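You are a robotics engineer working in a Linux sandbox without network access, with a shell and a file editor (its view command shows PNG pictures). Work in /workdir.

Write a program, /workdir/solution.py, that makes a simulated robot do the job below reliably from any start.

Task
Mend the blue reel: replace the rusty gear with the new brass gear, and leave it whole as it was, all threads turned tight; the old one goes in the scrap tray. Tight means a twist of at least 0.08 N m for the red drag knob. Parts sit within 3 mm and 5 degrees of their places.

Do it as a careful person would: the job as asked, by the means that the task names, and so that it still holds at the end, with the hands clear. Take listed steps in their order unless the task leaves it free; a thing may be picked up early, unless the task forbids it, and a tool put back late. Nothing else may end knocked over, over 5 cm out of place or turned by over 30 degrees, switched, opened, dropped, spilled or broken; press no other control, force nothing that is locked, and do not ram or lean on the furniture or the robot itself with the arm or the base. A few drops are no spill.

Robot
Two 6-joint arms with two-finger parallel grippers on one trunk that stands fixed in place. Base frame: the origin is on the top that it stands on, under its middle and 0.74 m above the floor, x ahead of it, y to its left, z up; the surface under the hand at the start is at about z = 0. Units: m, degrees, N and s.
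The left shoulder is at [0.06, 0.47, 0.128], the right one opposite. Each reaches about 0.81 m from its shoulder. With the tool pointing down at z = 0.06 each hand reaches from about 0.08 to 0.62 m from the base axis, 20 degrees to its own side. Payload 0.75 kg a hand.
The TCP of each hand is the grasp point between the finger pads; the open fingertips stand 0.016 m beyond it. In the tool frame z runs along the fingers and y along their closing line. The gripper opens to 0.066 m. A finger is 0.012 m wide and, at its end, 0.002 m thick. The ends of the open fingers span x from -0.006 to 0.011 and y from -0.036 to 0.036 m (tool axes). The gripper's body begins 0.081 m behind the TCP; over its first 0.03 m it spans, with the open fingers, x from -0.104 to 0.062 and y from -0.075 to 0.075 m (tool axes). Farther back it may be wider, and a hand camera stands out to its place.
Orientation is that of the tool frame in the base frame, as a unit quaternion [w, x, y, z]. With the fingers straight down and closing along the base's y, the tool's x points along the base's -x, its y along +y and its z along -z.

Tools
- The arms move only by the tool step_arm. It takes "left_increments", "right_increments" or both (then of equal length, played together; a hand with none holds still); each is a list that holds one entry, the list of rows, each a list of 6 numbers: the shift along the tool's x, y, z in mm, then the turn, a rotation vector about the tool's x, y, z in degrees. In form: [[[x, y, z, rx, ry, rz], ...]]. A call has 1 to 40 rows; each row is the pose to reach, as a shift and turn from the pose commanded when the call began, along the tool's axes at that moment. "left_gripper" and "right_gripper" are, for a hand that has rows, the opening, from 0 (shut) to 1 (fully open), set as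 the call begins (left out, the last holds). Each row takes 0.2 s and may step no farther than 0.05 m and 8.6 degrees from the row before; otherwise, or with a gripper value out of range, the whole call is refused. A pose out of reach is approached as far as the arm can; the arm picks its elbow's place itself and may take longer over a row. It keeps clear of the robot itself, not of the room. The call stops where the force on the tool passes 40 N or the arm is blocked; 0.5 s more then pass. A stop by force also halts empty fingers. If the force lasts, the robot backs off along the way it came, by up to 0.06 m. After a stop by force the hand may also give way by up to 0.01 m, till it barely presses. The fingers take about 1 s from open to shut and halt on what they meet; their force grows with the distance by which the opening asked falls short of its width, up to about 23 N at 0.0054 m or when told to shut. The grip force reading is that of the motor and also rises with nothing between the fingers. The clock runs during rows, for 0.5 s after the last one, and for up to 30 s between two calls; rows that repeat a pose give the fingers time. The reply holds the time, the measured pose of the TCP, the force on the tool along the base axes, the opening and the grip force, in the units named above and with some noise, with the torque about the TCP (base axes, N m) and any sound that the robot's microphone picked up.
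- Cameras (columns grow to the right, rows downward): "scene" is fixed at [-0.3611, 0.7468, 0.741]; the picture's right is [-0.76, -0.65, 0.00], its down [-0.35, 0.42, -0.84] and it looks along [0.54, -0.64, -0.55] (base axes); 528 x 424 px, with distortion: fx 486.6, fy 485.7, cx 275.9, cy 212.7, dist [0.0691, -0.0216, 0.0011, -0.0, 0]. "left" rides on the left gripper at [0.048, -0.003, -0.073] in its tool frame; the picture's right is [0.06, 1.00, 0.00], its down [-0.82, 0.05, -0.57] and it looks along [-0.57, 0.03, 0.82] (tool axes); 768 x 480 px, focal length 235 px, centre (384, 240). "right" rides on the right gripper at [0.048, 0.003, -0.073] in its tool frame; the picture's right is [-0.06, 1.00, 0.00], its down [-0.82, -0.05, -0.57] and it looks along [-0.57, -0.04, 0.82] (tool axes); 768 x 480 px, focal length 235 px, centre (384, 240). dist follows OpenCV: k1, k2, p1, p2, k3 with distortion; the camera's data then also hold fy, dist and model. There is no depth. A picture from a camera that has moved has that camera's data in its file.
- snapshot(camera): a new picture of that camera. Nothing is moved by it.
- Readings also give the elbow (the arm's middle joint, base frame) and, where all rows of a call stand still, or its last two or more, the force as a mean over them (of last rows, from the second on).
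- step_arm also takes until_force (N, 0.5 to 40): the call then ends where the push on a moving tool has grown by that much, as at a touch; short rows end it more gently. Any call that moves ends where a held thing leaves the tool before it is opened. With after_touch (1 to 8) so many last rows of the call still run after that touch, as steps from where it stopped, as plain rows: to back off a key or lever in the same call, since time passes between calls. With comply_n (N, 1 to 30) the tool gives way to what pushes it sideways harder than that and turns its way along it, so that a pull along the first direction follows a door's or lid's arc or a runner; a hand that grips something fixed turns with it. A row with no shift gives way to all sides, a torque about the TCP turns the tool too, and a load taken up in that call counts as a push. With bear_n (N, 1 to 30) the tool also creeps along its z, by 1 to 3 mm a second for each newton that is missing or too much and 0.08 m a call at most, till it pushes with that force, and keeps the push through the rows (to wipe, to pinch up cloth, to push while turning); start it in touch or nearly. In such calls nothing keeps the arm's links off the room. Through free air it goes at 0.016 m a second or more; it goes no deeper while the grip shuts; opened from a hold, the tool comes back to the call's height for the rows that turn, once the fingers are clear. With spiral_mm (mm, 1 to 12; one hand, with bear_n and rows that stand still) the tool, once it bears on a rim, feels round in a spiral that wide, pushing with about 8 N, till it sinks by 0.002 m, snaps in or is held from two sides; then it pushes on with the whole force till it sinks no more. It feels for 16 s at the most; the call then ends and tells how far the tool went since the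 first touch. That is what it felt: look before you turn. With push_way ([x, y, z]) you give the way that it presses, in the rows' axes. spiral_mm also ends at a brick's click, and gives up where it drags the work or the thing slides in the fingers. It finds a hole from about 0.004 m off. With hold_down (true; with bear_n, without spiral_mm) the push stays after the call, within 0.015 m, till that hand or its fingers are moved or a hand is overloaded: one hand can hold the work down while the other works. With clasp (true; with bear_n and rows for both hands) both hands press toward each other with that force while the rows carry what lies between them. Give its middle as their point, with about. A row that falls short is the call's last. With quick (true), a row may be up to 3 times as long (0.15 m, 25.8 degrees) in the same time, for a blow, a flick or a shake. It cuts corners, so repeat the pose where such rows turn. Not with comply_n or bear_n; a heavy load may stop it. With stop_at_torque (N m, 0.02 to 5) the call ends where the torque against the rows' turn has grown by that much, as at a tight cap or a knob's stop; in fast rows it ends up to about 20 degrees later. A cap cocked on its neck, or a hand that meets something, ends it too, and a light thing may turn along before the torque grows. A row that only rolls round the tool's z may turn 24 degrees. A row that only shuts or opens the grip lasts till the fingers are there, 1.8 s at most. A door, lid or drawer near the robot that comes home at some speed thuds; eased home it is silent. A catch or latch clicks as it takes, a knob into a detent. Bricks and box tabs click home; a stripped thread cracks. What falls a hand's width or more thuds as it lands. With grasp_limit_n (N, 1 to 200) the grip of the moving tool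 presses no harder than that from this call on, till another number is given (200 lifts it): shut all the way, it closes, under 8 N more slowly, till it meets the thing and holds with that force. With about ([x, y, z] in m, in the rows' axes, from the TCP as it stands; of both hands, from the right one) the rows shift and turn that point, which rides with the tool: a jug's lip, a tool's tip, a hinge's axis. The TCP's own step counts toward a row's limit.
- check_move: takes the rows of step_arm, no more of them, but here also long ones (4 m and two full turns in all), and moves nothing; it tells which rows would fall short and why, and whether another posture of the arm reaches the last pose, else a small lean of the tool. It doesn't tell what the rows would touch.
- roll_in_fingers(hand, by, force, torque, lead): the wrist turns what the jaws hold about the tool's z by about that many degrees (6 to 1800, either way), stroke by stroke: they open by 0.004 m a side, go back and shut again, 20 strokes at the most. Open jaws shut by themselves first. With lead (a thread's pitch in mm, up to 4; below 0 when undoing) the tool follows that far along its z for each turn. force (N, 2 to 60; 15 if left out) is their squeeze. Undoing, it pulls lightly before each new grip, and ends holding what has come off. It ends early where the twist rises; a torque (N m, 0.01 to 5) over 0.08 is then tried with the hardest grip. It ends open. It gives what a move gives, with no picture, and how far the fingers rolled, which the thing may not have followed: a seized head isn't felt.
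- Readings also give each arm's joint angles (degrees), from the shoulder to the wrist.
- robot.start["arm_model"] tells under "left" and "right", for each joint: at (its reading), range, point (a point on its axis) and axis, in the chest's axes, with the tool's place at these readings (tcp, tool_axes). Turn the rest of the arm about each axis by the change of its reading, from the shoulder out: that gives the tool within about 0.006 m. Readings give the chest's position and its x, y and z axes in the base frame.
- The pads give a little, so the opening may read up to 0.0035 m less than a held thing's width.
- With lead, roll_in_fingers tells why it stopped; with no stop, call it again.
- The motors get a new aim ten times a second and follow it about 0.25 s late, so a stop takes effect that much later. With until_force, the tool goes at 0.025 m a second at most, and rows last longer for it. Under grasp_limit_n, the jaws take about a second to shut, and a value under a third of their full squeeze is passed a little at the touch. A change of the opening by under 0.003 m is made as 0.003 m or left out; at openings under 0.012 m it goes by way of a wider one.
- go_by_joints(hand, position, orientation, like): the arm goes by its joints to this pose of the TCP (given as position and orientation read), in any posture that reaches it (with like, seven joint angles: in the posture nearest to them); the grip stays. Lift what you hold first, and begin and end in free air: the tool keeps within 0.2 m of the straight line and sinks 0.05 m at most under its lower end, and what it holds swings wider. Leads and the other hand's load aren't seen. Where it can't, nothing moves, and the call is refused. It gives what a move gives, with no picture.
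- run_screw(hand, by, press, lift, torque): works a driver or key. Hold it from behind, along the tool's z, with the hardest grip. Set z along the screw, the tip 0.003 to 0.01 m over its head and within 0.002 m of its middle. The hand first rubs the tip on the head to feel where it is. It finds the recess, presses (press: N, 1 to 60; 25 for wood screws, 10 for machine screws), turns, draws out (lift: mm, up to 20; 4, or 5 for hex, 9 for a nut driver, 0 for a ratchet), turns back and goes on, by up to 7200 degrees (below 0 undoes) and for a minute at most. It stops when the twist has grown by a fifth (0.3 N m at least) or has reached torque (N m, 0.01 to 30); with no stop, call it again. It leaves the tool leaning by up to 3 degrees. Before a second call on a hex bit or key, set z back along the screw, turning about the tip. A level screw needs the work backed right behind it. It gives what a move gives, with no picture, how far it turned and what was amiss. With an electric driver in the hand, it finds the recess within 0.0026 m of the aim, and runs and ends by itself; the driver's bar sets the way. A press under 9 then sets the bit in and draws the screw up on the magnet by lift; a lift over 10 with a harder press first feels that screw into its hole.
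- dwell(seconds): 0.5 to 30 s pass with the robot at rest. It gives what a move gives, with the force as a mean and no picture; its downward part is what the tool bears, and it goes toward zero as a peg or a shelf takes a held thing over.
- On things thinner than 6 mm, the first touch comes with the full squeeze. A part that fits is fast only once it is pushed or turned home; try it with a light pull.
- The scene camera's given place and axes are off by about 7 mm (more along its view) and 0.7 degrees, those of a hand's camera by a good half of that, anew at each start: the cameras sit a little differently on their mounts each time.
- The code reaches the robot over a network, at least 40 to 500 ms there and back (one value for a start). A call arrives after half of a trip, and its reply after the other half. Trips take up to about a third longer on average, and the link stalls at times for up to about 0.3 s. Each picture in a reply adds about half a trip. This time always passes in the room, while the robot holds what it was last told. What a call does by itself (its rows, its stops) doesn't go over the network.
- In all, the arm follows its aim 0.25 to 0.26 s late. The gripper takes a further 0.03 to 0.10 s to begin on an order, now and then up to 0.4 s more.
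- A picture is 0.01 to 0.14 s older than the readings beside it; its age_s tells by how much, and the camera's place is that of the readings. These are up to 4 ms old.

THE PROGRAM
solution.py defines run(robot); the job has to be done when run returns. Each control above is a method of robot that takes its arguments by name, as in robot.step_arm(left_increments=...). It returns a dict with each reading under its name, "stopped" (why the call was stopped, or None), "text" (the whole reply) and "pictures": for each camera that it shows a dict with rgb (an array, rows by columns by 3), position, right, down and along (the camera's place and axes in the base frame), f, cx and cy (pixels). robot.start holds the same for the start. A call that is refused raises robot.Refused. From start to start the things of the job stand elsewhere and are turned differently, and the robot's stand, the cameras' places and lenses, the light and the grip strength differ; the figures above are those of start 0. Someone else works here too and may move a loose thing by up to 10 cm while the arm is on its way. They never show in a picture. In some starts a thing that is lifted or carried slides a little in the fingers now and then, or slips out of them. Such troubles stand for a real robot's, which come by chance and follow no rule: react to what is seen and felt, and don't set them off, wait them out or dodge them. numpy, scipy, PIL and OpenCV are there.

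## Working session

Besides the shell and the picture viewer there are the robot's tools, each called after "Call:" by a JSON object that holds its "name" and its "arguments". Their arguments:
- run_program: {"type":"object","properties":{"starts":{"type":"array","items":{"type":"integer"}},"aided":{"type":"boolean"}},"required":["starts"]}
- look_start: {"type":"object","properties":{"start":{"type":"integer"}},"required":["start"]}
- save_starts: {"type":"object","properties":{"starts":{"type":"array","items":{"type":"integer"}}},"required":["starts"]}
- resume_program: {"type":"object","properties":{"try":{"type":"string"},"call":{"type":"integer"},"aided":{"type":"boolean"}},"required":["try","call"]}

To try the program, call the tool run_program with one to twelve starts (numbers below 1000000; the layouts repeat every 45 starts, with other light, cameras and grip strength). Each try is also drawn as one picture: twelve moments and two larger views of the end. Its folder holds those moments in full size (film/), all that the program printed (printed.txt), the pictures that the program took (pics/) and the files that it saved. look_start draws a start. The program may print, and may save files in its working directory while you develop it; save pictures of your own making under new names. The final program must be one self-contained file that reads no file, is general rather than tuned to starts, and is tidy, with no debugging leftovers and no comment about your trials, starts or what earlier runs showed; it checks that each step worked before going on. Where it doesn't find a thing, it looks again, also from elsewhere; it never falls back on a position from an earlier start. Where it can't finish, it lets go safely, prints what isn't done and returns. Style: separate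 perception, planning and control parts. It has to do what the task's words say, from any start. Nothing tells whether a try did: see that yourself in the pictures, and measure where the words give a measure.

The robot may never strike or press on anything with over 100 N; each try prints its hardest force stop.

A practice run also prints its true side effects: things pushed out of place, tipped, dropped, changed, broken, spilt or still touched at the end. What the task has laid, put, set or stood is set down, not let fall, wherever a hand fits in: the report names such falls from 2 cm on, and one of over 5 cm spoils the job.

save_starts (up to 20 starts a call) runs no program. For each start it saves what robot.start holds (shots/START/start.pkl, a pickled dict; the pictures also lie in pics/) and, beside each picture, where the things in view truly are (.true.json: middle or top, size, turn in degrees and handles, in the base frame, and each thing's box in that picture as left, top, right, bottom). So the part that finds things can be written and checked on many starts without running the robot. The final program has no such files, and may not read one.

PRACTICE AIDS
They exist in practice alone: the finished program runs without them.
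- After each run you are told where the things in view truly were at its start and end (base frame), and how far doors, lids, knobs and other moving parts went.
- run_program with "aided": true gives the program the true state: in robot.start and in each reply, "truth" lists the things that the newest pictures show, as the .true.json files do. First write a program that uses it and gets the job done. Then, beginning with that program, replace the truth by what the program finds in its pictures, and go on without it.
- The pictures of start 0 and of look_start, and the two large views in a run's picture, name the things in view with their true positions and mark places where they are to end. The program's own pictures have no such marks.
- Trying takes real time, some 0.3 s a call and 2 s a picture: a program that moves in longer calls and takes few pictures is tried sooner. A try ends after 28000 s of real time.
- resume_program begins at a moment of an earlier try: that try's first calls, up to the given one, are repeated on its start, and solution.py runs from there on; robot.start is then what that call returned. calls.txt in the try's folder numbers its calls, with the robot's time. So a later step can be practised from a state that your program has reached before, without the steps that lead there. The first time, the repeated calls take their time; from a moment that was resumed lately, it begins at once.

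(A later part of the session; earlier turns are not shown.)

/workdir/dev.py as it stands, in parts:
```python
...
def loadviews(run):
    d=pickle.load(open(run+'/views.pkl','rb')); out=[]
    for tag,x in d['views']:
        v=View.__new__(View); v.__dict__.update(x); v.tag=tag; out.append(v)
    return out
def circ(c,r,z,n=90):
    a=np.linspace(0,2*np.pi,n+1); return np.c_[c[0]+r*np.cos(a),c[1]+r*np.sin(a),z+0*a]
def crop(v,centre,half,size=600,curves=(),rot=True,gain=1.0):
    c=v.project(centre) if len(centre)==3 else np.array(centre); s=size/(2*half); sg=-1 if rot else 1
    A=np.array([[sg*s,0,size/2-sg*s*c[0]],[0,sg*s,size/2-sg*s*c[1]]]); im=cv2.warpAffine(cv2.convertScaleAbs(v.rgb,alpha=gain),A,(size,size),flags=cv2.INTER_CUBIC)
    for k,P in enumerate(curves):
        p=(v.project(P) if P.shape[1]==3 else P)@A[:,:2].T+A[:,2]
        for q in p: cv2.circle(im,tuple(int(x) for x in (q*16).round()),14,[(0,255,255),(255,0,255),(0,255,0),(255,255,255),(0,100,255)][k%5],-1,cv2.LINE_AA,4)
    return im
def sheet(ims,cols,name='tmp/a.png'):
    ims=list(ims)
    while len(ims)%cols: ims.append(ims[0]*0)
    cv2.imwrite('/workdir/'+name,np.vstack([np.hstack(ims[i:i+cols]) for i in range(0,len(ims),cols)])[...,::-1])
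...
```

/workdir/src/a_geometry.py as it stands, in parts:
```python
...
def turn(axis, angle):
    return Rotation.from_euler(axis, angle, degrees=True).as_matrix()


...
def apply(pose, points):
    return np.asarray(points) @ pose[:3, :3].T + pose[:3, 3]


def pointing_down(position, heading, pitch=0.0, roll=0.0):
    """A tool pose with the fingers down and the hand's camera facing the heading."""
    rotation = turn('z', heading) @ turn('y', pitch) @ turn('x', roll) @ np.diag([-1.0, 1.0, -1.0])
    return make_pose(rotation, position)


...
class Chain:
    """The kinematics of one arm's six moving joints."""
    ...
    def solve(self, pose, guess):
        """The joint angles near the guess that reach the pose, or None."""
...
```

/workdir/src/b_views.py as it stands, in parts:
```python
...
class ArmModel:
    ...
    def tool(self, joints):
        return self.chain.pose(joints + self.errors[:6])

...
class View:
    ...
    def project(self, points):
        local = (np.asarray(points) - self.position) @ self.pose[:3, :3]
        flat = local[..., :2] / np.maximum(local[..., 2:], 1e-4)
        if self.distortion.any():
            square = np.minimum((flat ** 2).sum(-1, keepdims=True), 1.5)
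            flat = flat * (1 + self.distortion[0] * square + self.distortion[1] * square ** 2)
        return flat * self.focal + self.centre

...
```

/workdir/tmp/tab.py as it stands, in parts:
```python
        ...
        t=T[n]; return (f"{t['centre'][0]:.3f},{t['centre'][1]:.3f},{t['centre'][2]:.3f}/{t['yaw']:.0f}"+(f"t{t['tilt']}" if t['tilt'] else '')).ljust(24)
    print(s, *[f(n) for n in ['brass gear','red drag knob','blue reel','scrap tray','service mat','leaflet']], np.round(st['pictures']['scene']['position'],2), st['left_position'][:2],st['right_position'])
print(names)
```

```bash
cd /workdir && grep -v "^\[[0-9]*\] move" runs/014_start0/log.txt | cut -c1-420; grep move runs/014_start0/log.txt | cut -c1-170 | head -16; python - <<'EOF'
exec(open('/workdir/dev.py').read())
V=loadviews('runs/014_start0'); print([v.tag for v in V])
sheet([crop(v,apply(v.tool,[0,0,.012]),70,420) for v in V[:12]],4)
EOF
```

```text
[18] gap 0.0158 [ 0.1549 -0.0508  0.1386]
[20] carried [-0.0014 -0.0001  0.0176]
[33] [('brass gear', [0.072, 0.263, 0.01], [0.024, 0.024, 0.011], 79.0, 0, [0.004, 0.015]), ('spool bearing', [0.155, -0.048, 0.193], [0.017, 0.017, 0.008], -89.0, 1, [0.189, 0.197]), ('gold spool', [0.232, -0.319, 0.026], [0.057, 0.057, 0.052], 53.0, 0, [0.0, 0.052]), ('red drag knob', [0.25, -0.211, 0.01], [0.038, 0.038, 0.019], 37.0, 0, [0.0, 0.019]), ('rusty gear', [0.155, -0.051, 0.116], [0.024, 0.024, 0.011], -
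[53] OFFSET (0, 0) miss 0.31 t 3.9 above 0.8 pt [ 0.0018  1.0975 -6.1669] [-1.6, -5.2, 1.5] 0.0158
[96] OFFSET (0, 0) miss 0.21 t 9.8 above 1.7 pt [ 0.0903  1.1128 -5.3148] [-0.4, -4.7, 1.4] 0.0158
[129] OFFSET (1, 0) miss 0.38 t 7.8 above 1.3 pt [ 0.8132  0.8806 -5.6935] [0.3, -4.2, 2.8] 0.0158
[140] OFFSET (-1, 0) miss 0.29 t 0.0 above 1.0 pt [-0.5848  0.6412 -5.9521] [-0.8, -4.6, 2.2] 0.0158
[176] OFFSET (0, 1) miss 0.41 t 11.7 above 6.7 pt [ 0.0209  2.071  -0.325 ] [-1.4, -9.7, 6.8] 0.0158
[186] OFFSET (0, -1) miss 0.35 t 0.0 above 0.7 pt [-0.3886 -0.34   -6.2508] [-1.7, -6.2, 1.2] 0.0158
[215] OFFSET (1.5, 0) miss 0.26 t 7.8 above 1.4 pt [ 1.6139  0.8522 -5.6425] [-1.1, -1.5, 3.9] 0.0158
[253] OFFSET (-1.5, 0) miss 0.85 t 15.6 above 1.8 pt [-1.1106 -0.2782 -5.2271] [0.3, -3.4, 3.3] 0.0158
[273] OFFSET (0, 1.5) miss 0.24 t 5.9 above 6.6 pt [-0.0672  2.0846 -0.4333] [-2.1, -13.9, 3.2] 0.0158
[295] OFFSET (0, -1.5) miss 0.23 t 5.9 above 1.1 pt [-0.2331 -0.4836 -5.9216] [-1.5, -6.3, -1.1] 0.0158
[303] OFFSET (2, 0) miss 0.29 t 0.0 above 6.8 pt [ 2.6221  0.4586 -0.245 ] [1.2, -5.7, 9.5] 0.0158
[327] OFFSET (-2, 0) miss 0.2 t 5.9 above 6.6 pt [-1.6914  0.2834 -0.4023] [-0.3, -2.5, 9.2] 0.0158
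[348] OFFSET (0, 2) miss 0.21 t 3.9 above 6.1 pt [-0.0459  2.7736 -0.8762] [-3.9, -13.4, 1.6] 0.0158
[371] OFFSET (0, -2) miss 0.22 t 3.9 above 0.8 pt [-0.1433 -1.072  -6.1884] [-1.5, -4.9, 1.0] 0.0158
[399] OFFSET (3, 0) miss 0.32 t 9.8 above 6.5 pt [ 2.6018  0.7057 -0.5224] [-2.7, -11.6, 5.5] 0.0158
[421] OFFSET (-3, 0) miss 0.22 t 5.9 above 6.4 pt [-2.5989  0.7137 -0.5945] [-1.3, -7.2, 7.5] 0.0158
[459] OFFSET (0, 3) miss 0.33 t 13.7 above 6.1 pt [-0.6259  4.1625 -0.8906] [-2.6, -11.4, 4.4] 0.0158
[497] OFFSET (0, -3) miss 0.47 t 11.8 above 6.2 pt [ 0.0105 -2.4179 -0.7972] [-2.7, -7.4, 8.0] 0.0158
[505] [('brass gear', [0.072, 0.263, 0.01], [0.024, 0.024, 0.011], 79.0, 0, [0.004, 0.015]), ('spool bearing', [0.155, -0.052, 0.196], [0.017, 0.017, 0.008], -89.0, 2, [0.192, 0.201]), ('gold spool', [0.232, -0.319, 0.026], [0.057, 0.057, 0.052], 53.0, 0, [0.0, 0.052]), ('red drag knob', [0.25, -0.211, 0.01], [0.038, 0.038, 0.019], 37.0, 0, [0.0, 0.019]), ('rusty gear', [0.155, -0.05, 0.116], [0.024, 0.024, 0.011], -
[4] move [ 0.1553 -0.0495  0.19  ] err [-0.97  0.01  0.42 -0.03  0.11  0.12] F [-0.6, 0.7, 6.6] gap 0.034 None 211.5
[11] move [ 0.1553 -0.0495  0.1385] err [-0.42 -1.31  0.46  0.03 -0.12  0.14] F [0.5, 1.3, 6.3] gap 0.034 None 214.4
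[29] move [ 0.1553 -0.0495  0.205 ] err [-0.78  0.58  1.08  0.42  0.03  0.1 ] F [-0.3, 1.8, -7.7] gap 0.0158 None 219.6
[37] move [ 0.1549 -0.0508  0.1956] err [-0.69 -0.6  -0.42 -0.2   0.05  0.1 ] F [1.9, 10.8, 5.6] gap 0.0158 None 221.5
[61] move [ 0.1551 -0.0492  0.2034] err [ 0.1   0.4   2.02  0.21 -0.02  0.01] F [0.5, -0.1, -8.7] gap 0.0158 None 228.9
[66] move [ 0.1549 -0.0508  0.1956] err [ 0.2  -0.27 -1.2  -0.24  0.13  0.01] F [4.8, 19.5, 4.4] gap 0.0158 None 230.1
[103] move [ 0.1551 -0.0491  0.2043] err [ 0.27 -0.01  0.25  0.17 -0.04 -0.04] F [1.1, 1.8, -8.4] gap 0.0158 None 243.4
[107] move [ 0.1559 -0.0508  0.1956] err [-0.53 -0.56 -0.7  -0.47  0.09  0.17] F [2.8, 20.0, 4.9] gap 0.0158 None 244.6
[134] move [ 0.1559 -0.0494  0.2039] err [-0.3  -0.02 -0.19  0.08  0.03 -0.02] F [-0.8, 2.5, -7.1] gap 0.0158 None 255.5
[136] move [ 0.1539 -0.0508  0.1956] err [-0.16 -0.27 -1.31 -0.37 -0.13  0.11] F [4.9, 19.1, 3.8] gap 0.0158 None 256.7
[144] move [ 0.1544 -0.0496  0.2037] err [ 0.01 -0.01 -0.84  0.29 -0.05 -0.06] F [0.1, 2.1, -8.6] gap 0.0158 None 259.8
[147] move [ 0.1549 -0.0498  0.1956] err [ 0.35 -0.31 -1.56 -0.39  0.1   0.08] F [3.2, 19.4, 4.7] gap 0.0158 None 261.0
[181] move [ 0.1551 -0.0484  0.2093] err [ 0.21  0.63 -1.04  0.01 -0.01  0.01] F [-0.9, -6.4, -7.5] gap 0.0158 None 276.2
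[183] move [ 0.1549 -0.0518  0.1956] err [-0.4  -0.39 -0.82 -0.32  0.05 -0.09] F [4.3, 19.9, 4.4] gap 0.0158 None 277.4
[190] move [ 0.1547 -0.0506  0.2034] err [-0.15 -0.83 -0.66  0.17 -0.03 -0.05] F [1.2, 2.4, -8.6] gap 0.0158 None 280.5
[193] move [ 0.1564 -0.0508  0.1956] err [-1.17 -0.91 -0.86 -0.31 -0.02 -0.08] F [4.1, 20.0, 4.8] gap 0.0158 None 281.7
['above', 'at bearing', 'bearing gripped', 'bearing lifted', 'dip (0, 0)', 'dip (0, 0)', 'dip (0, 1)', 'dip (0, 1.5)', 'dip (2, 0)', 'dip (-2, 0)', 'dip (0, 2)', 'dip (3, 0)', 'dip (-3, 0)', 'dip (0, 3)', 'dip (0, -3)', 'end']
```

View /workdir/tmp/a.png

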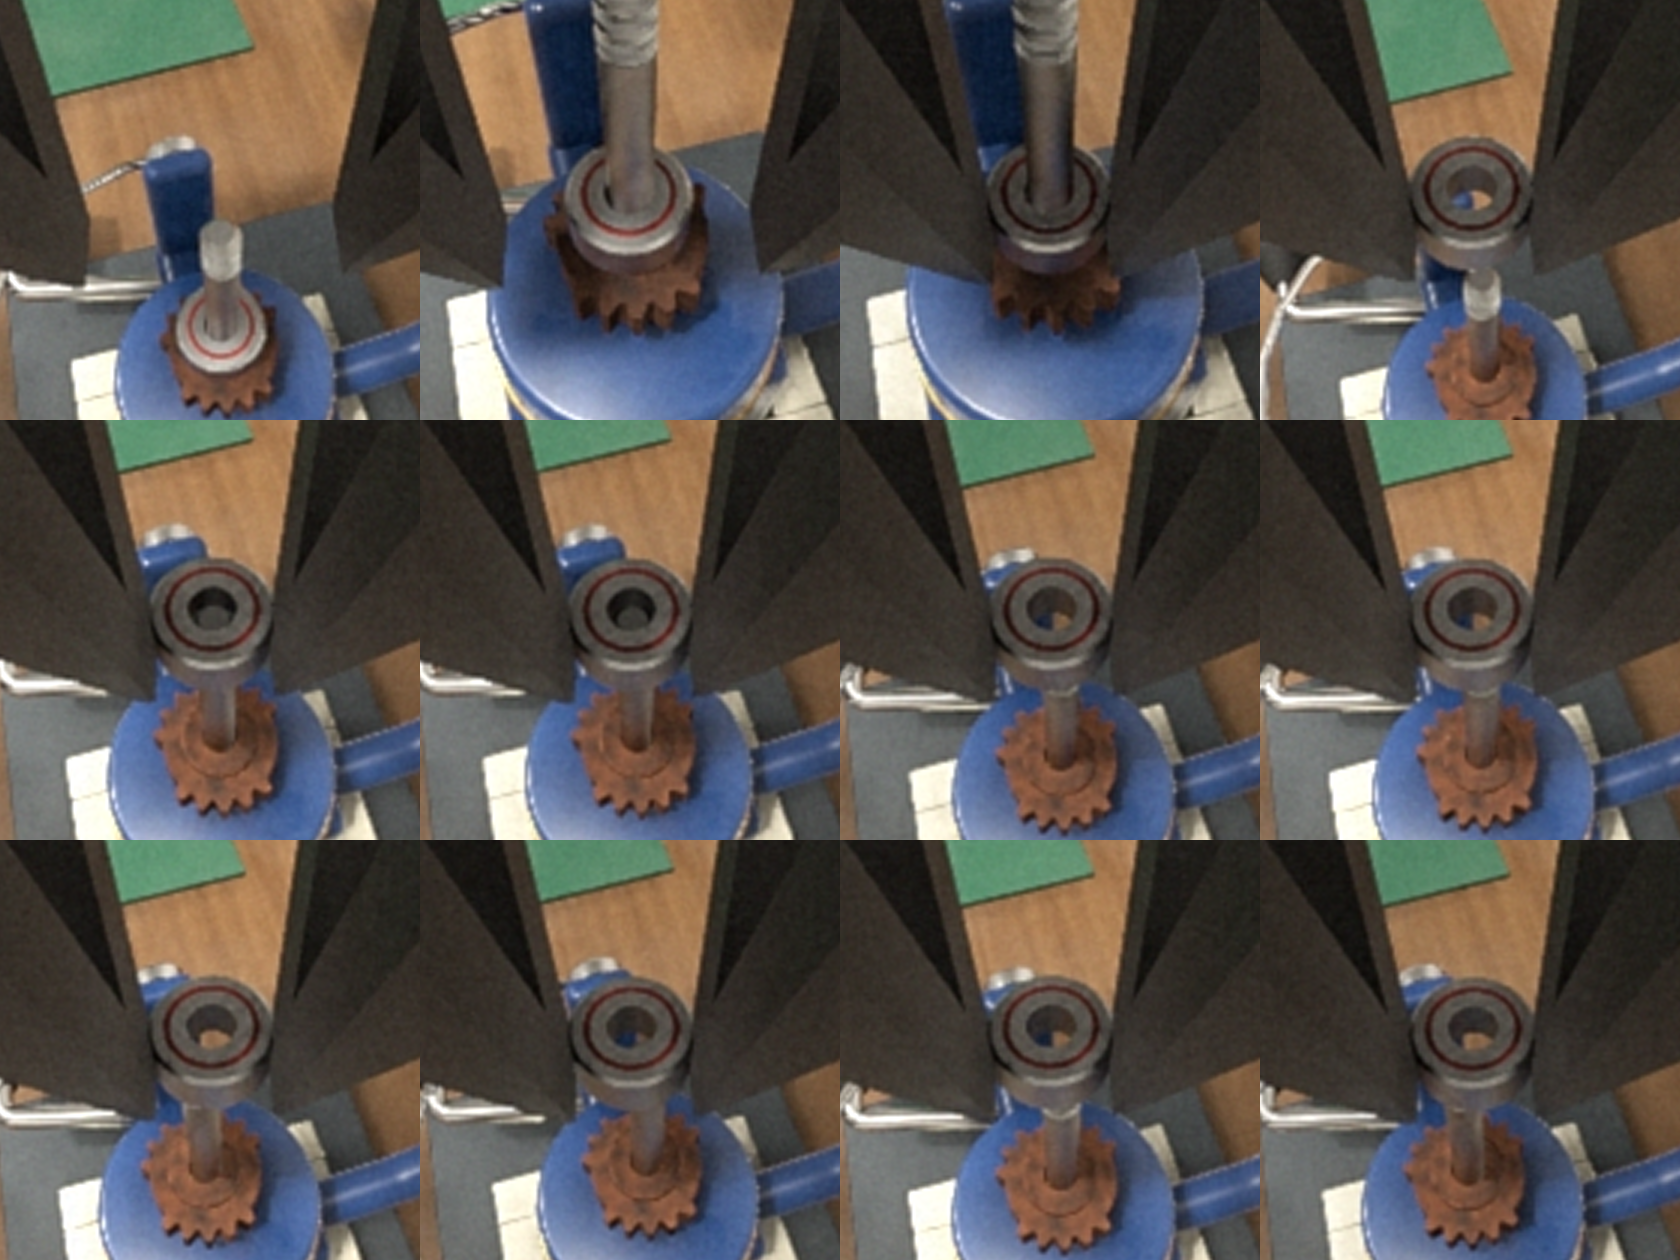

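```bash
cd /workdir && cat > tmp/reach.py <<'EOF'
exec(open('/workdir/dev.py').read())
import json
st=pickle.load(open('shots/0/start.pkl','rb')); ch=Chain(st,'left'); q0=ch.home
print(ch.points, ch.tool[:3,3])
def ok(p,pitch,h=0):
    b=np.degrees(np.arctan2(*(np.array(p[:2])-ch.shoulder[:2])[::-1]))
    P=pointing_down(p,b+h,pitch); g=q0.copy(); g[0]=b; return ch.solve(P,g),P
for pitch in (-15,-20,-25,-30):
    for y in (0,-.05,-.1):
        print(pitch,y,[None if (q:=ok([.155,y,z],pitch)[0]) is None else q[[1,2,4]].round().tolist() for z in (.127,.2,.24)])
print(ok([.155,0,.2],-20)[1][:3,2])
T=[]
for n in range(45):
    th={}
    for f in glob.glob(f'shots/{n}/pics/*.true.json'):
        for t in json.load(open(f))['things']: th[t['name']]=t
    T.append(th)
    g=th.get('brass gear'); r=th.get('red drag knob') or th.get('gold spool') or th.get('reel cradle')
    if g: 
        c=np.array(g['centre']); print(n,c,g['tilt'],'reel y',r and r['centre'][1],'d_sh %.3f'%np.linalg.norm(c[:2]-ch.shoulder[:2]),'d_reel %.3f'%np.linalg.norm(c[:2]-r['centre'][:2]),[None if (q:=ok([c[0],c[1],z],-22)[0]) is None else q[[1,2,4]].round().tolist() for z in (.018,.15)])
    else: print(n,'no gear')
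pickle.dump(T,open('tmp/truths.pkl','wb'))
ims=[]
for n,th in enumerate(T):
    im=np.full((400,240,3),255,np.uint8); f=lambda p:(np.array([(p[0]+.05)*400,(.5-p[1])*400])).astype(int)
    for name,t in th.items():
        if 'centre' not in t: continue
        c=np.array(t['centre']); R=turn('z',t['yaw'])[:2,:2]; s=np.array(t['size'][:2])/2
        if name=='blue reel': s=s[::-1]*0+s
        pts=np.array([f(c[:2]+R@(s*k)) for k in ([1,1],[1,-1],[-1,-1],[-1,1])])
        cv2.polylines(im,[pts],True,{'brass gear':(255,0,0),'leaflet':(0,0,0),'service mat':(0,160,0),'blue reel':(0,0,255)}.get(name,(130,130,130)),2 if name=='brass gear' else 1)
    for p in ([0,0],[.06,.47],[.06,-.47]): cv2.circle(im,tuple(f(p)),8,(0,0,0),1)
    cv2.putText(im,str(n),(5,20),0,.6,(0,0,0)); im[0]=0; im[:,0]=0; ims.append(im)
sheet(ims,9)
EOF
python tmp/reach.py
```

```text
[[0.0599 0.4698 0.0801]
 [0.0599 0.4698 0.1281]
 [0.0176 0.4699 0.431 ]
 [0.2074 0.4696 0.4939]
 [0.3024 0.4694 0.5253]
 [0.3013 0.4695 0.4206]] [0.3005 0.4696 0.3256]
-15 0 [[16.0, 90.0, 59.0], [14.0, 79.0, 73.0], [14.0, 71.0, 80.0]]
-15 -0.05 [[25.0, 75.0, 65.0], [24.0, 63.0, 78.0], [25.0, 53.0, 87.0]]
-15 -0.1 [[37.0, 56.0, 72.0], [39.0, 38.0, 88.0], None]
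-20 0 [[13.0, 95.0, 52.0], [10.0, 84.0, 65.0], [10.0, 77.0, 73.0]]
-20 -0.05 [[22.0, 81.0, 57.0], [20.0, 70.0, 70.0], [21.0, 61.0, 78.0]]
-20 -0.1 [[32.0, 64.0, 63.0], [33.0, 50.0, 78.0], [36.0, 37.0, 88.0]]
-25 0 [[11.0, 100.0, 45.0], [7.0, 90.0, 58.0], [7.0, 83.0, 65.0]]
-25 -0.05 [[19.0, 87.0, 49.0], [17.0, 76.0, 62.0], [17.0, 68.0, 70.0]]
-25 -0.1 [[29.0, 71.0, 55.0], [28.0, 59.0, 68.0], [30.0, 49.0, 77.0]]
-30 0 [[8.0, 104.0, 37.0], [5.0, 95.0, 51.0], [4.0, 88.0, 58.0]]
-30 -0.05 [[17.0, 92.0, 41.0], [14.0, 82.0, 54.0], [14.0, 75.0, 61.0]]
-30 -0.1 [None, [24.0, 66.0, 59.0], [25.0, 58.0, 67.0]]
[ 0.0678 -0.3352 -0.9397]
0 [0.072 0.263 0.01 ] 0 reel y -0.05 d_sh 0.207 d_reel 0.324 [None, None]
1 [0.336 0.062 0.006] 0 reel y -0.05 d_sh 0.492 d_reel 0.213 [[24.0, 102.0, 32.0], [13.0, 91.0, 54.0]]
2 [0.167 0.251 0.01 ] 0 reel y -0.05 d_sh 0.244 d_reel 0.301 [[-16.0, 156.0, 18.0], [-35.0, 139.0, 54.0]]
3 [0.229 0.393 0.006] 0 reel y 0.0 d_sh 0.186 d_reel 0.400 [[-30.0, 166.0, 22.0], [-49.0, 146.0, 61.0]]
4 [0.097 0.149 0.01 ] 0 reel y -0.05 d_sh 0.323 d_reel 0.207 [None, None]
5 [0.159 0.289 0.009] 16 reel y -0.05 d_sh 0.206 d_reel 0.339 [[-24.0, 162.0, 20.0], [-44.0, 143.0, 58.0]]
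6 [0.105 0.147 0.01 ] 0 reel y -0.05 d_sh 0.326 d_reel 0.203 [None, None]
7 [0.189 0.265 0.01 ] 0 reel y -0.05 d_sh 0.242 d_reel 0.317 [[-16.0, 156.0, 18.0], [-35.0, 139.0, 54.0]]
8 [0.156 0.133 0.01 ] 0 reel y -0.05 d_sh 0.350 d_reel 0.183 [[3.0, 135.0, 20.0], [-13.0, 122.0, 49.0]]
9 [0.081 0.301 0.01 ] 0 reel y -0.05 d_sh 0.170 d_reel 0.359 [None, None]
10 [0.138 0.251 0.01 ] 0 reel y -0.1 d_sh 0.232 d_reel 0.351 [[-18.0, 158.0, 18.0], [-37.0, 140.0, 55.0]]
11 [0.313 0.043 0.006] 0 reel y -0.05 d_sh 0.496 d_reel 0.183 [[24.0, 101.0, 33.0], [14.0, 90.0, 55.0]]
12 [0.196 0.314 0.008] 15 reel y -0.05 d_sh 0.207 d_reel 0.366 [[-24.0, 162.0, 20.0], [-44.0, 143.0, 58.0]]
13 [0.071 0.332 0.006] 0 reel y -0.05 d_sh 0.138 d_reel 0.391 [None, None]
14 [0.048 0.184 0.01 ] 0 reel y -0.05 d_sh 0.286 d_reel 0.257 [None, None]
15 [0.062 0.076 0.006] 0 reel y -0.05 d_sh 0.394 d_reel 0.157 [None, None]
16 [0.236 0.118 0.006] 0 reel y -0.05 d_sh 0.393 d_reel 0.187 [[9.0, 126.0, 23.0], [-5.0, 114.0, 49.0]]
17 [0.151 0.115 0.01 ] 0 reel y -0.05 d_sh 0.366 d_reel 0.165 [[5.0, 132.0, 21.0], [-10.0, 119.0, 49.0]]
18 [0.085 0.086 0.009] 18 reel y -0.05 d_sh 0.385 d_reel 0.153 [None, None]
19 [0.231 0.336 0.008] 12 reel y 0.0 d_sh 0.217 d_reel 0.344 [[-22.0, 160.0, 19.0], [-41.0, 142.0, 57.0]]
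20 [0.264 0.114 0.006] 0 reel y -0.05 d_sh 0.410 d_reel 0.197 [[12.0, 122.0, 24.0], [-2.0, 110.0, 50.0]]
21 [0.332 0.088 0.006] 0 reel y -0.05 d_sh 0.469 d_reel 0.224 [[20.0, 108.0, 30.0], [9.0, 97.0, 53.0]]
22 [0.14  0.337 0.01 ] 0 reel y 0.0 d_sh 0.155 d_reel 0.337 [[-41.0, 170.0, 29.0], [-57.0, 148.0, 67.0]]
23 [0.158 0.137 0.01 ] 0 reel y -0.05 d_sh 0.347 d_reel 0.187 [[2.0, 136.0, 20.0], [-13.0, 122.0, 49.0]]
24 [0.072 0.203 0.01 ] 0 reel y -0.05 d_sh 0.267 d_reel 0.266 [None, None]
25 [0.342 0.043 0.006] 0 reel y -0.05 d_sh 0.512 d_reel 0.209 [[27.0, 97.0, 34.0], [17.0, 85.0, 56.0]]
26 [0.195 0.203 0.01 ] 0 reel y -0.05 d_sh 0.299 d_reel 0.256 [[-5.0, 145.0, 18.0], [-23.0, 131.0, 50.0]]
27 [0.323 0.074 0.006] 0 reel y -0.05 d_sh 0.475 d_reel 0.209 [[21.0, 107.0, 30.0], [10.0, 95.0, 53.0]]
28 [0.264 0.264 0.006] 0 reel y -0.05 d_sh 0.290 d_reel 0.332 [[-7.0, 147.0, 18.0], [-25.0, 132.0, 51.0]]
29 [0.235 0.164 0.006] 0 reel y -0.05 d_sh 0.352 d_reel 0.228 [[3.0, 135.0, 20.0], [-12.0, 122.0, 49.0]]
30 [0.175 0.308 0.01 ] 0 reel y -0.05 d_sh 0.199 d_reel 0.359 [[-26.0, 164.0, 21.0], [-46.0, 144.0, 59.0]]
31 [0.223 0.228 0.01 ] 0 reel y 0.0 d_sh 0.292 d_reel 0.238 [[-7.0, 147.0, 18.0], [-24.0, 132.0, 50.0]]
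32 [0.256 0.113 0.006] 0 reel y -0.05 d_sh 0.407 d_reel 0.192 [[11.0, 123.0, 24.0], [-2.0, 111.0, 50.0]]
33 [0.364 0.056 0.006] 0 reel y -0.05 d_sh 0.514 d_reel 0.234 [[27.0, 97.0, 35.0], [17.0, 85.0, 56.0]]
34 [0.317 0.141 0.006] 0 reel y -0.05 d_sh 0.417 d_reel 0.250 [[13.0, 120.0, 25.0], [-0.0, 109.0, 50.0]]
35 [0.266 0.264 0.006] 0 reel y -0.05 d_sh 0.291 d_reel 0.333 [[-7.0, 147.0, 18.0], [-24.0, 132.0, 50.0]]
36 [0.317 0.316 0.006] 0 reel y -0.05 d_sh 0.300 d_reel 0.400 [[-5.0, 145.0, 18.0], [-23.0, 131.0, 50.0]]
37 [0.326 0.087 0.006] 0 reel y -0.05 d_sh 0.466 d_reel 0.219 [[20.0, 109.0, 29.0], [8.0, 97.0, 52.0]]
38 [0.359 0.183 0.006] 0 reel y -0.05 d_sh 0.414 d_reel 0.310 [[12.0, 121.0, 25.0], [-1.0, 109.0, 50.0]]
39 [0.259 0.172 0.006] 0 reel y -0.05 d_sh 0.358 d_reel 0.245 [[4.0, 133.0, 21.0], [-11.0, 120.0, 49.0]]
40 [ 0.308 -0.01   0.006] 0 reel y -0.05 d_sh 0.540 d_reel 0.158 [[31.0, 89.0, 38.0], [22.0, 77.0, 59.0]]
41 [0.19 0.2  0.01] 0 reel y -0.05 d_sh 0.300 d_reel 0.252 [[-5.0, 145.0, 18.0], [-23.0, 131.0, 50.0]]
42 [0.194 0.16  0.01 ] 0 reel y -0.05 d_sh 0.338 d_reel 0.214 [[1.0, 138.0, 20.0], [-15.0, 124.0, 49.0]]
43 [0.128 0.089 0.009] 16 reel y -0.05 d_sh 0.387 d_reel 0.142 [[8.0, 127.0, 23.0], None]
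44 [0.246 0.261 0.006] 0 reel y 0.0 d_sh 0.280 d_reel 0.276 [[-9.0, 149.0, 18.0], [-27.0, 134.0, 51.0]]
```

View /workdir/tmp/a.png

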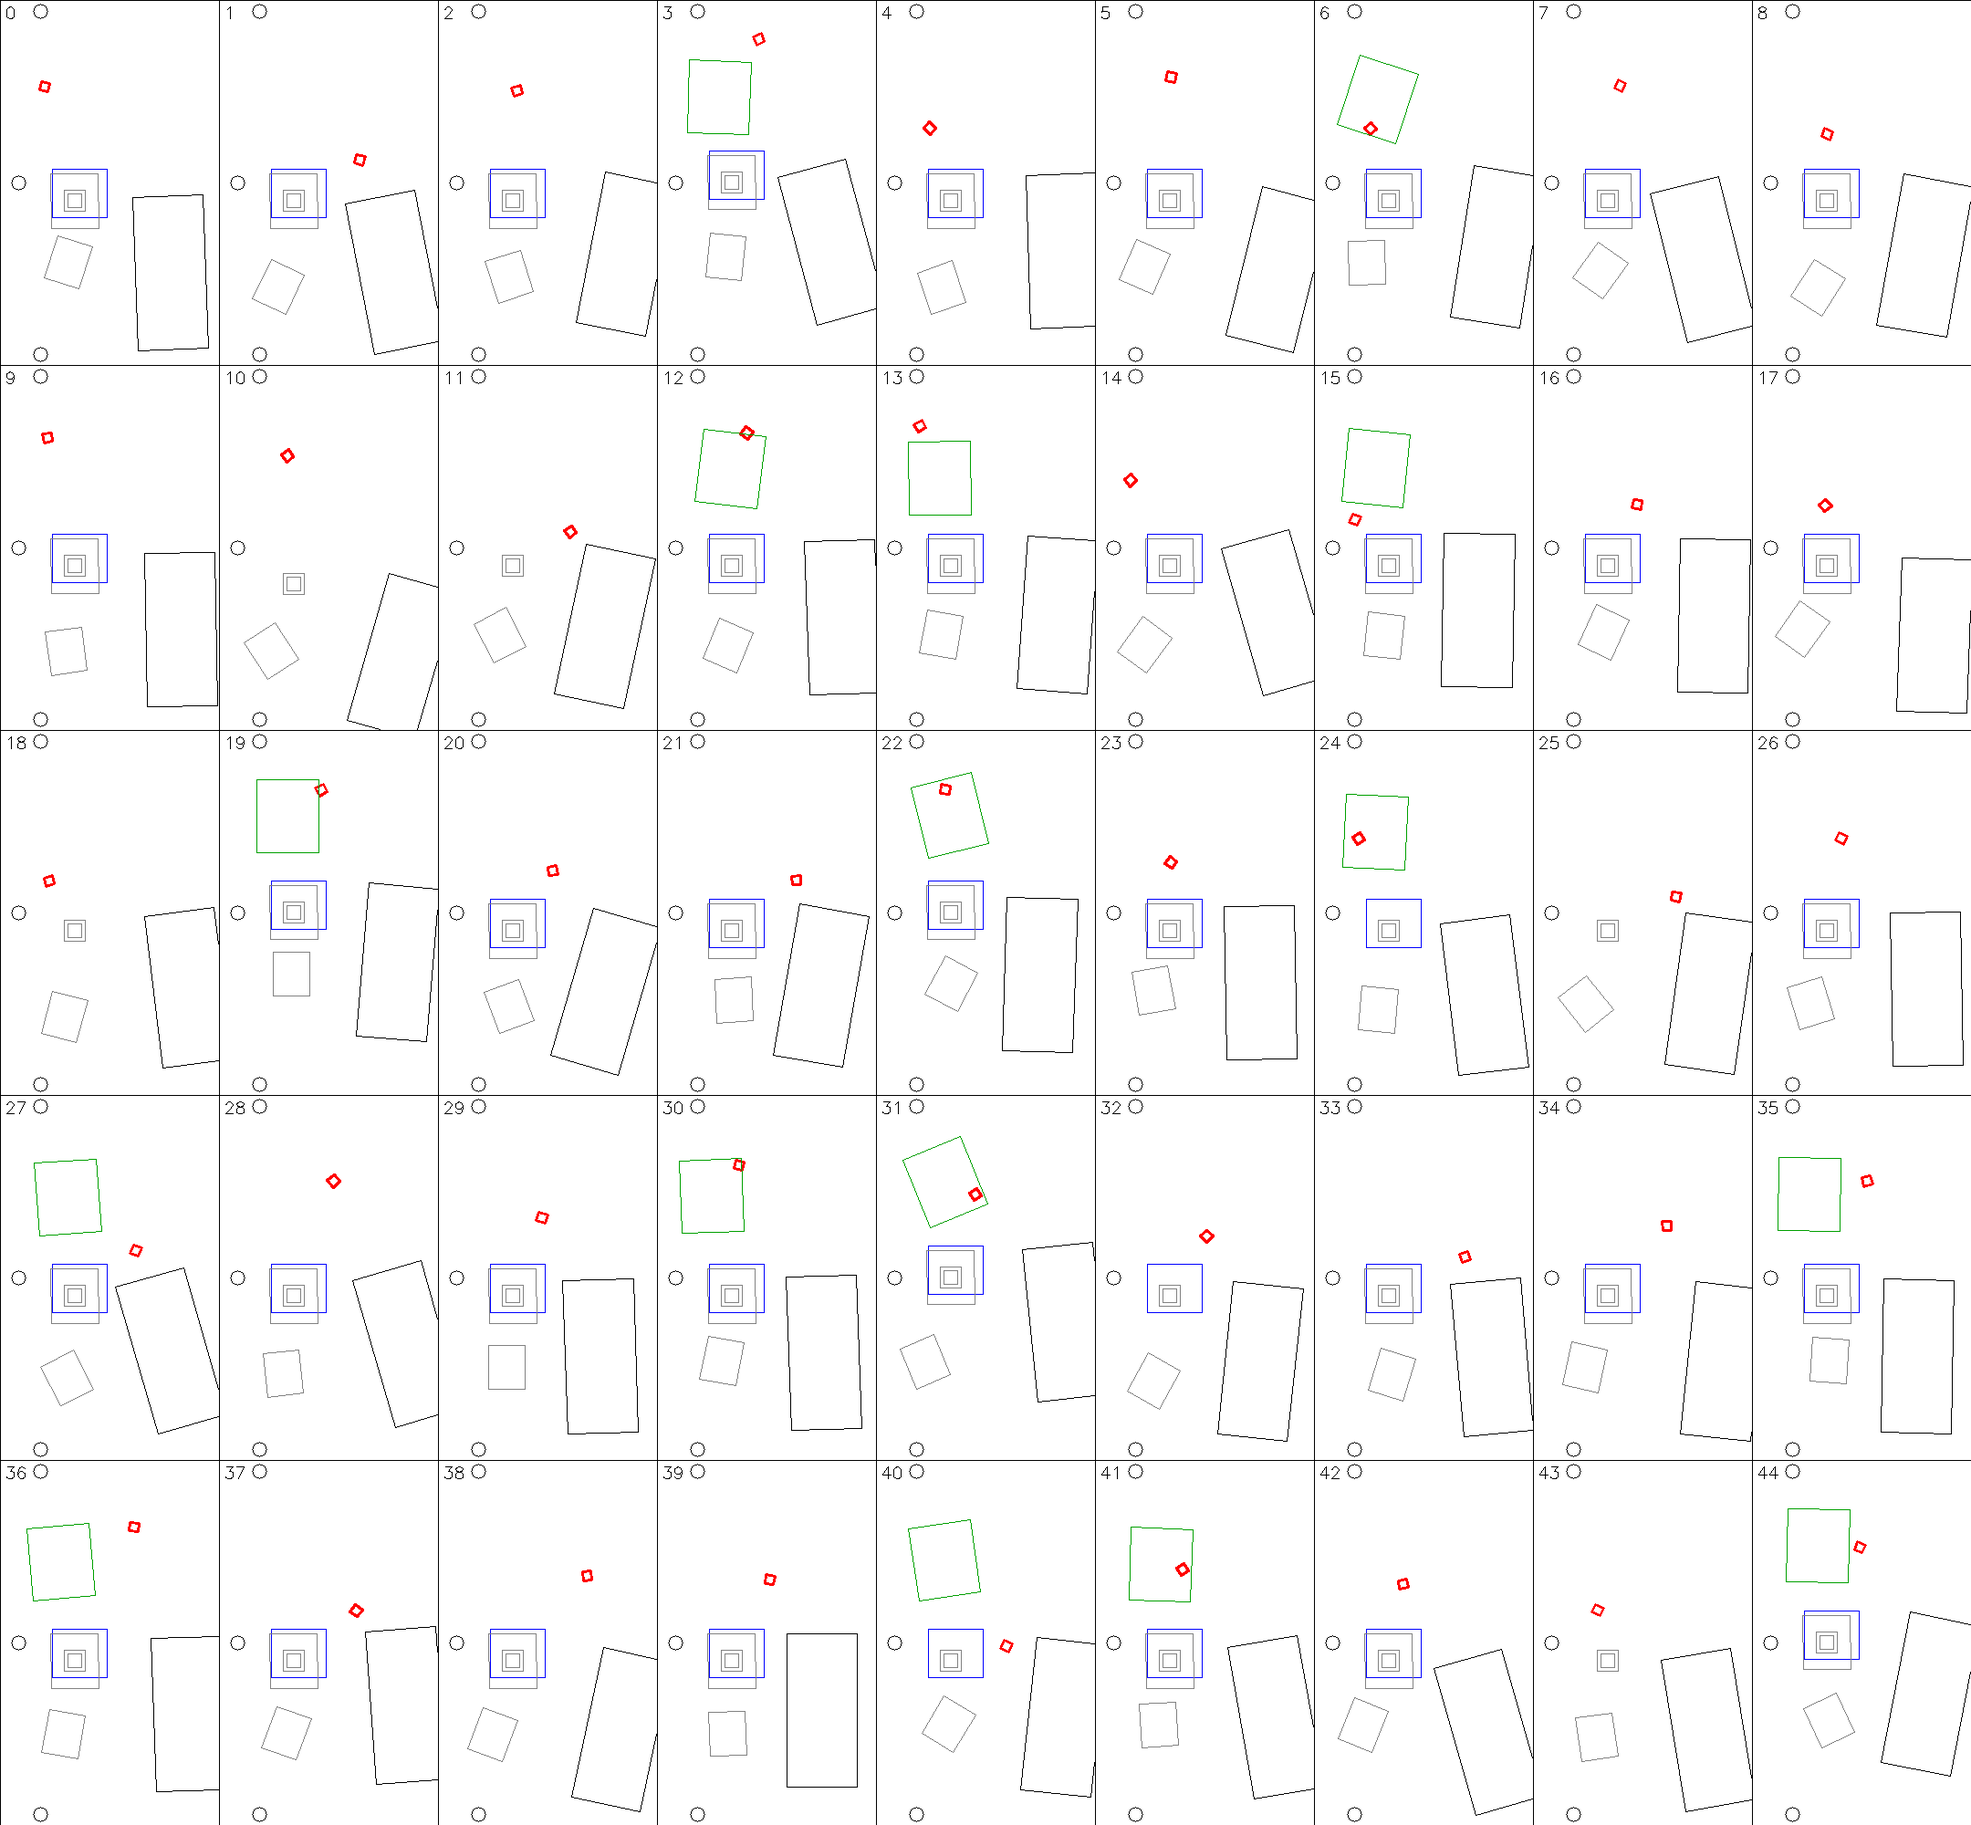

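```bash
cd /workdir && cat >> dev.py <<'EOF'
def rect(v,c,z,half,size=600,rings=(),gain=1.0):
    u=(np.arange(size)-size/2+.5)*2*half/size; X,Y=np.meshgrid(u,-u)
    p=v.project(np.stack([c[0]+X,c[1]+Y,z+0*X],-1)).astype(np.float32)
    im=cv2.remap(cv2.convertScaleAbs(v.rgb,alpha=gain),p[...,0],p[...,1],cv2.INTER_CUBIC)
    for r in rings:
        for a in np.arange(0,360,10): cv2.circle(im,(int(16*(size/2+r/half*size/2*np.cos(np.radians(a)))),int(16*(size/2+r/half*size/2*np.sin(np.radians(a))))),20,(0,255,255),-1,cv2.LINE_AA,4)
    return im
EOF
python - <<'EOF'
exec(open('/workdir/dev.py').read())
A=loadviews('runs/011_start0'); B=loadviews('runs/014_start0'); print([(i,v.tag) for i,v in enumerate(A)])
c=np.array([.1553,-.0495]); ims=[]
ims.append(rect(B[1],c,.129,.016,480,(.0035,.006,.0085)))
ims.append(rect(B[2],c,.129,.016,480,(.0035,.006,.0085)))
p=apply(B[3].tool,[-.0014,-.0001,.0096]); ims.append(rect(B[3],p,p[2],.016,480,(.0035,.006,.0085)))
ims.append(rect(B[4],c,.121,.016,480,(.0035,.007,.012)))
ims.append(rect(B[-1],c,.118,.016,480,(.0035,.007,.012)))
ims.append(rect(A[4],c,.159,.034,480,(.0035,.0285)))
ims.append(rect(A[0],c,.173,.025,480,(.0075,.019)))
ims.append(rect(A[2],[.25,-.211],.007,.025,480,(.0075,.019)))
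for k in (9,11,12): ims.append(crop(A[k],np.r_[c,.145],55,480,[circ(c,.003,.170,16),circ(c,.003,.16,16),circ(c,.0085,.129,24),circ(c,.012,.118,24),circ(c,.024,.103,48)]))
ims.append(crop(B[0],np.r_[c,.145],45,480,[circ(c,.003,.170,16),circ(c,.003,.16,16),circ(c,.0085,.129,24),circ(c,.012,.118,24),circ(c,.024,.103,48)]))
sheet(ims,4)
EOF
```

```text
[(0, 'knobfree'), (1, 'knobheld'), (2, 'knobparked'), (3, 'spool top'), (4, 'spool grip'), (5, 'spool half'), (6, 'spool held'), (7, 'spoolparked'), (8, 'open'), (9, 'open'), (10, 'open'), (11, 'side'), (12, 'side')]
```

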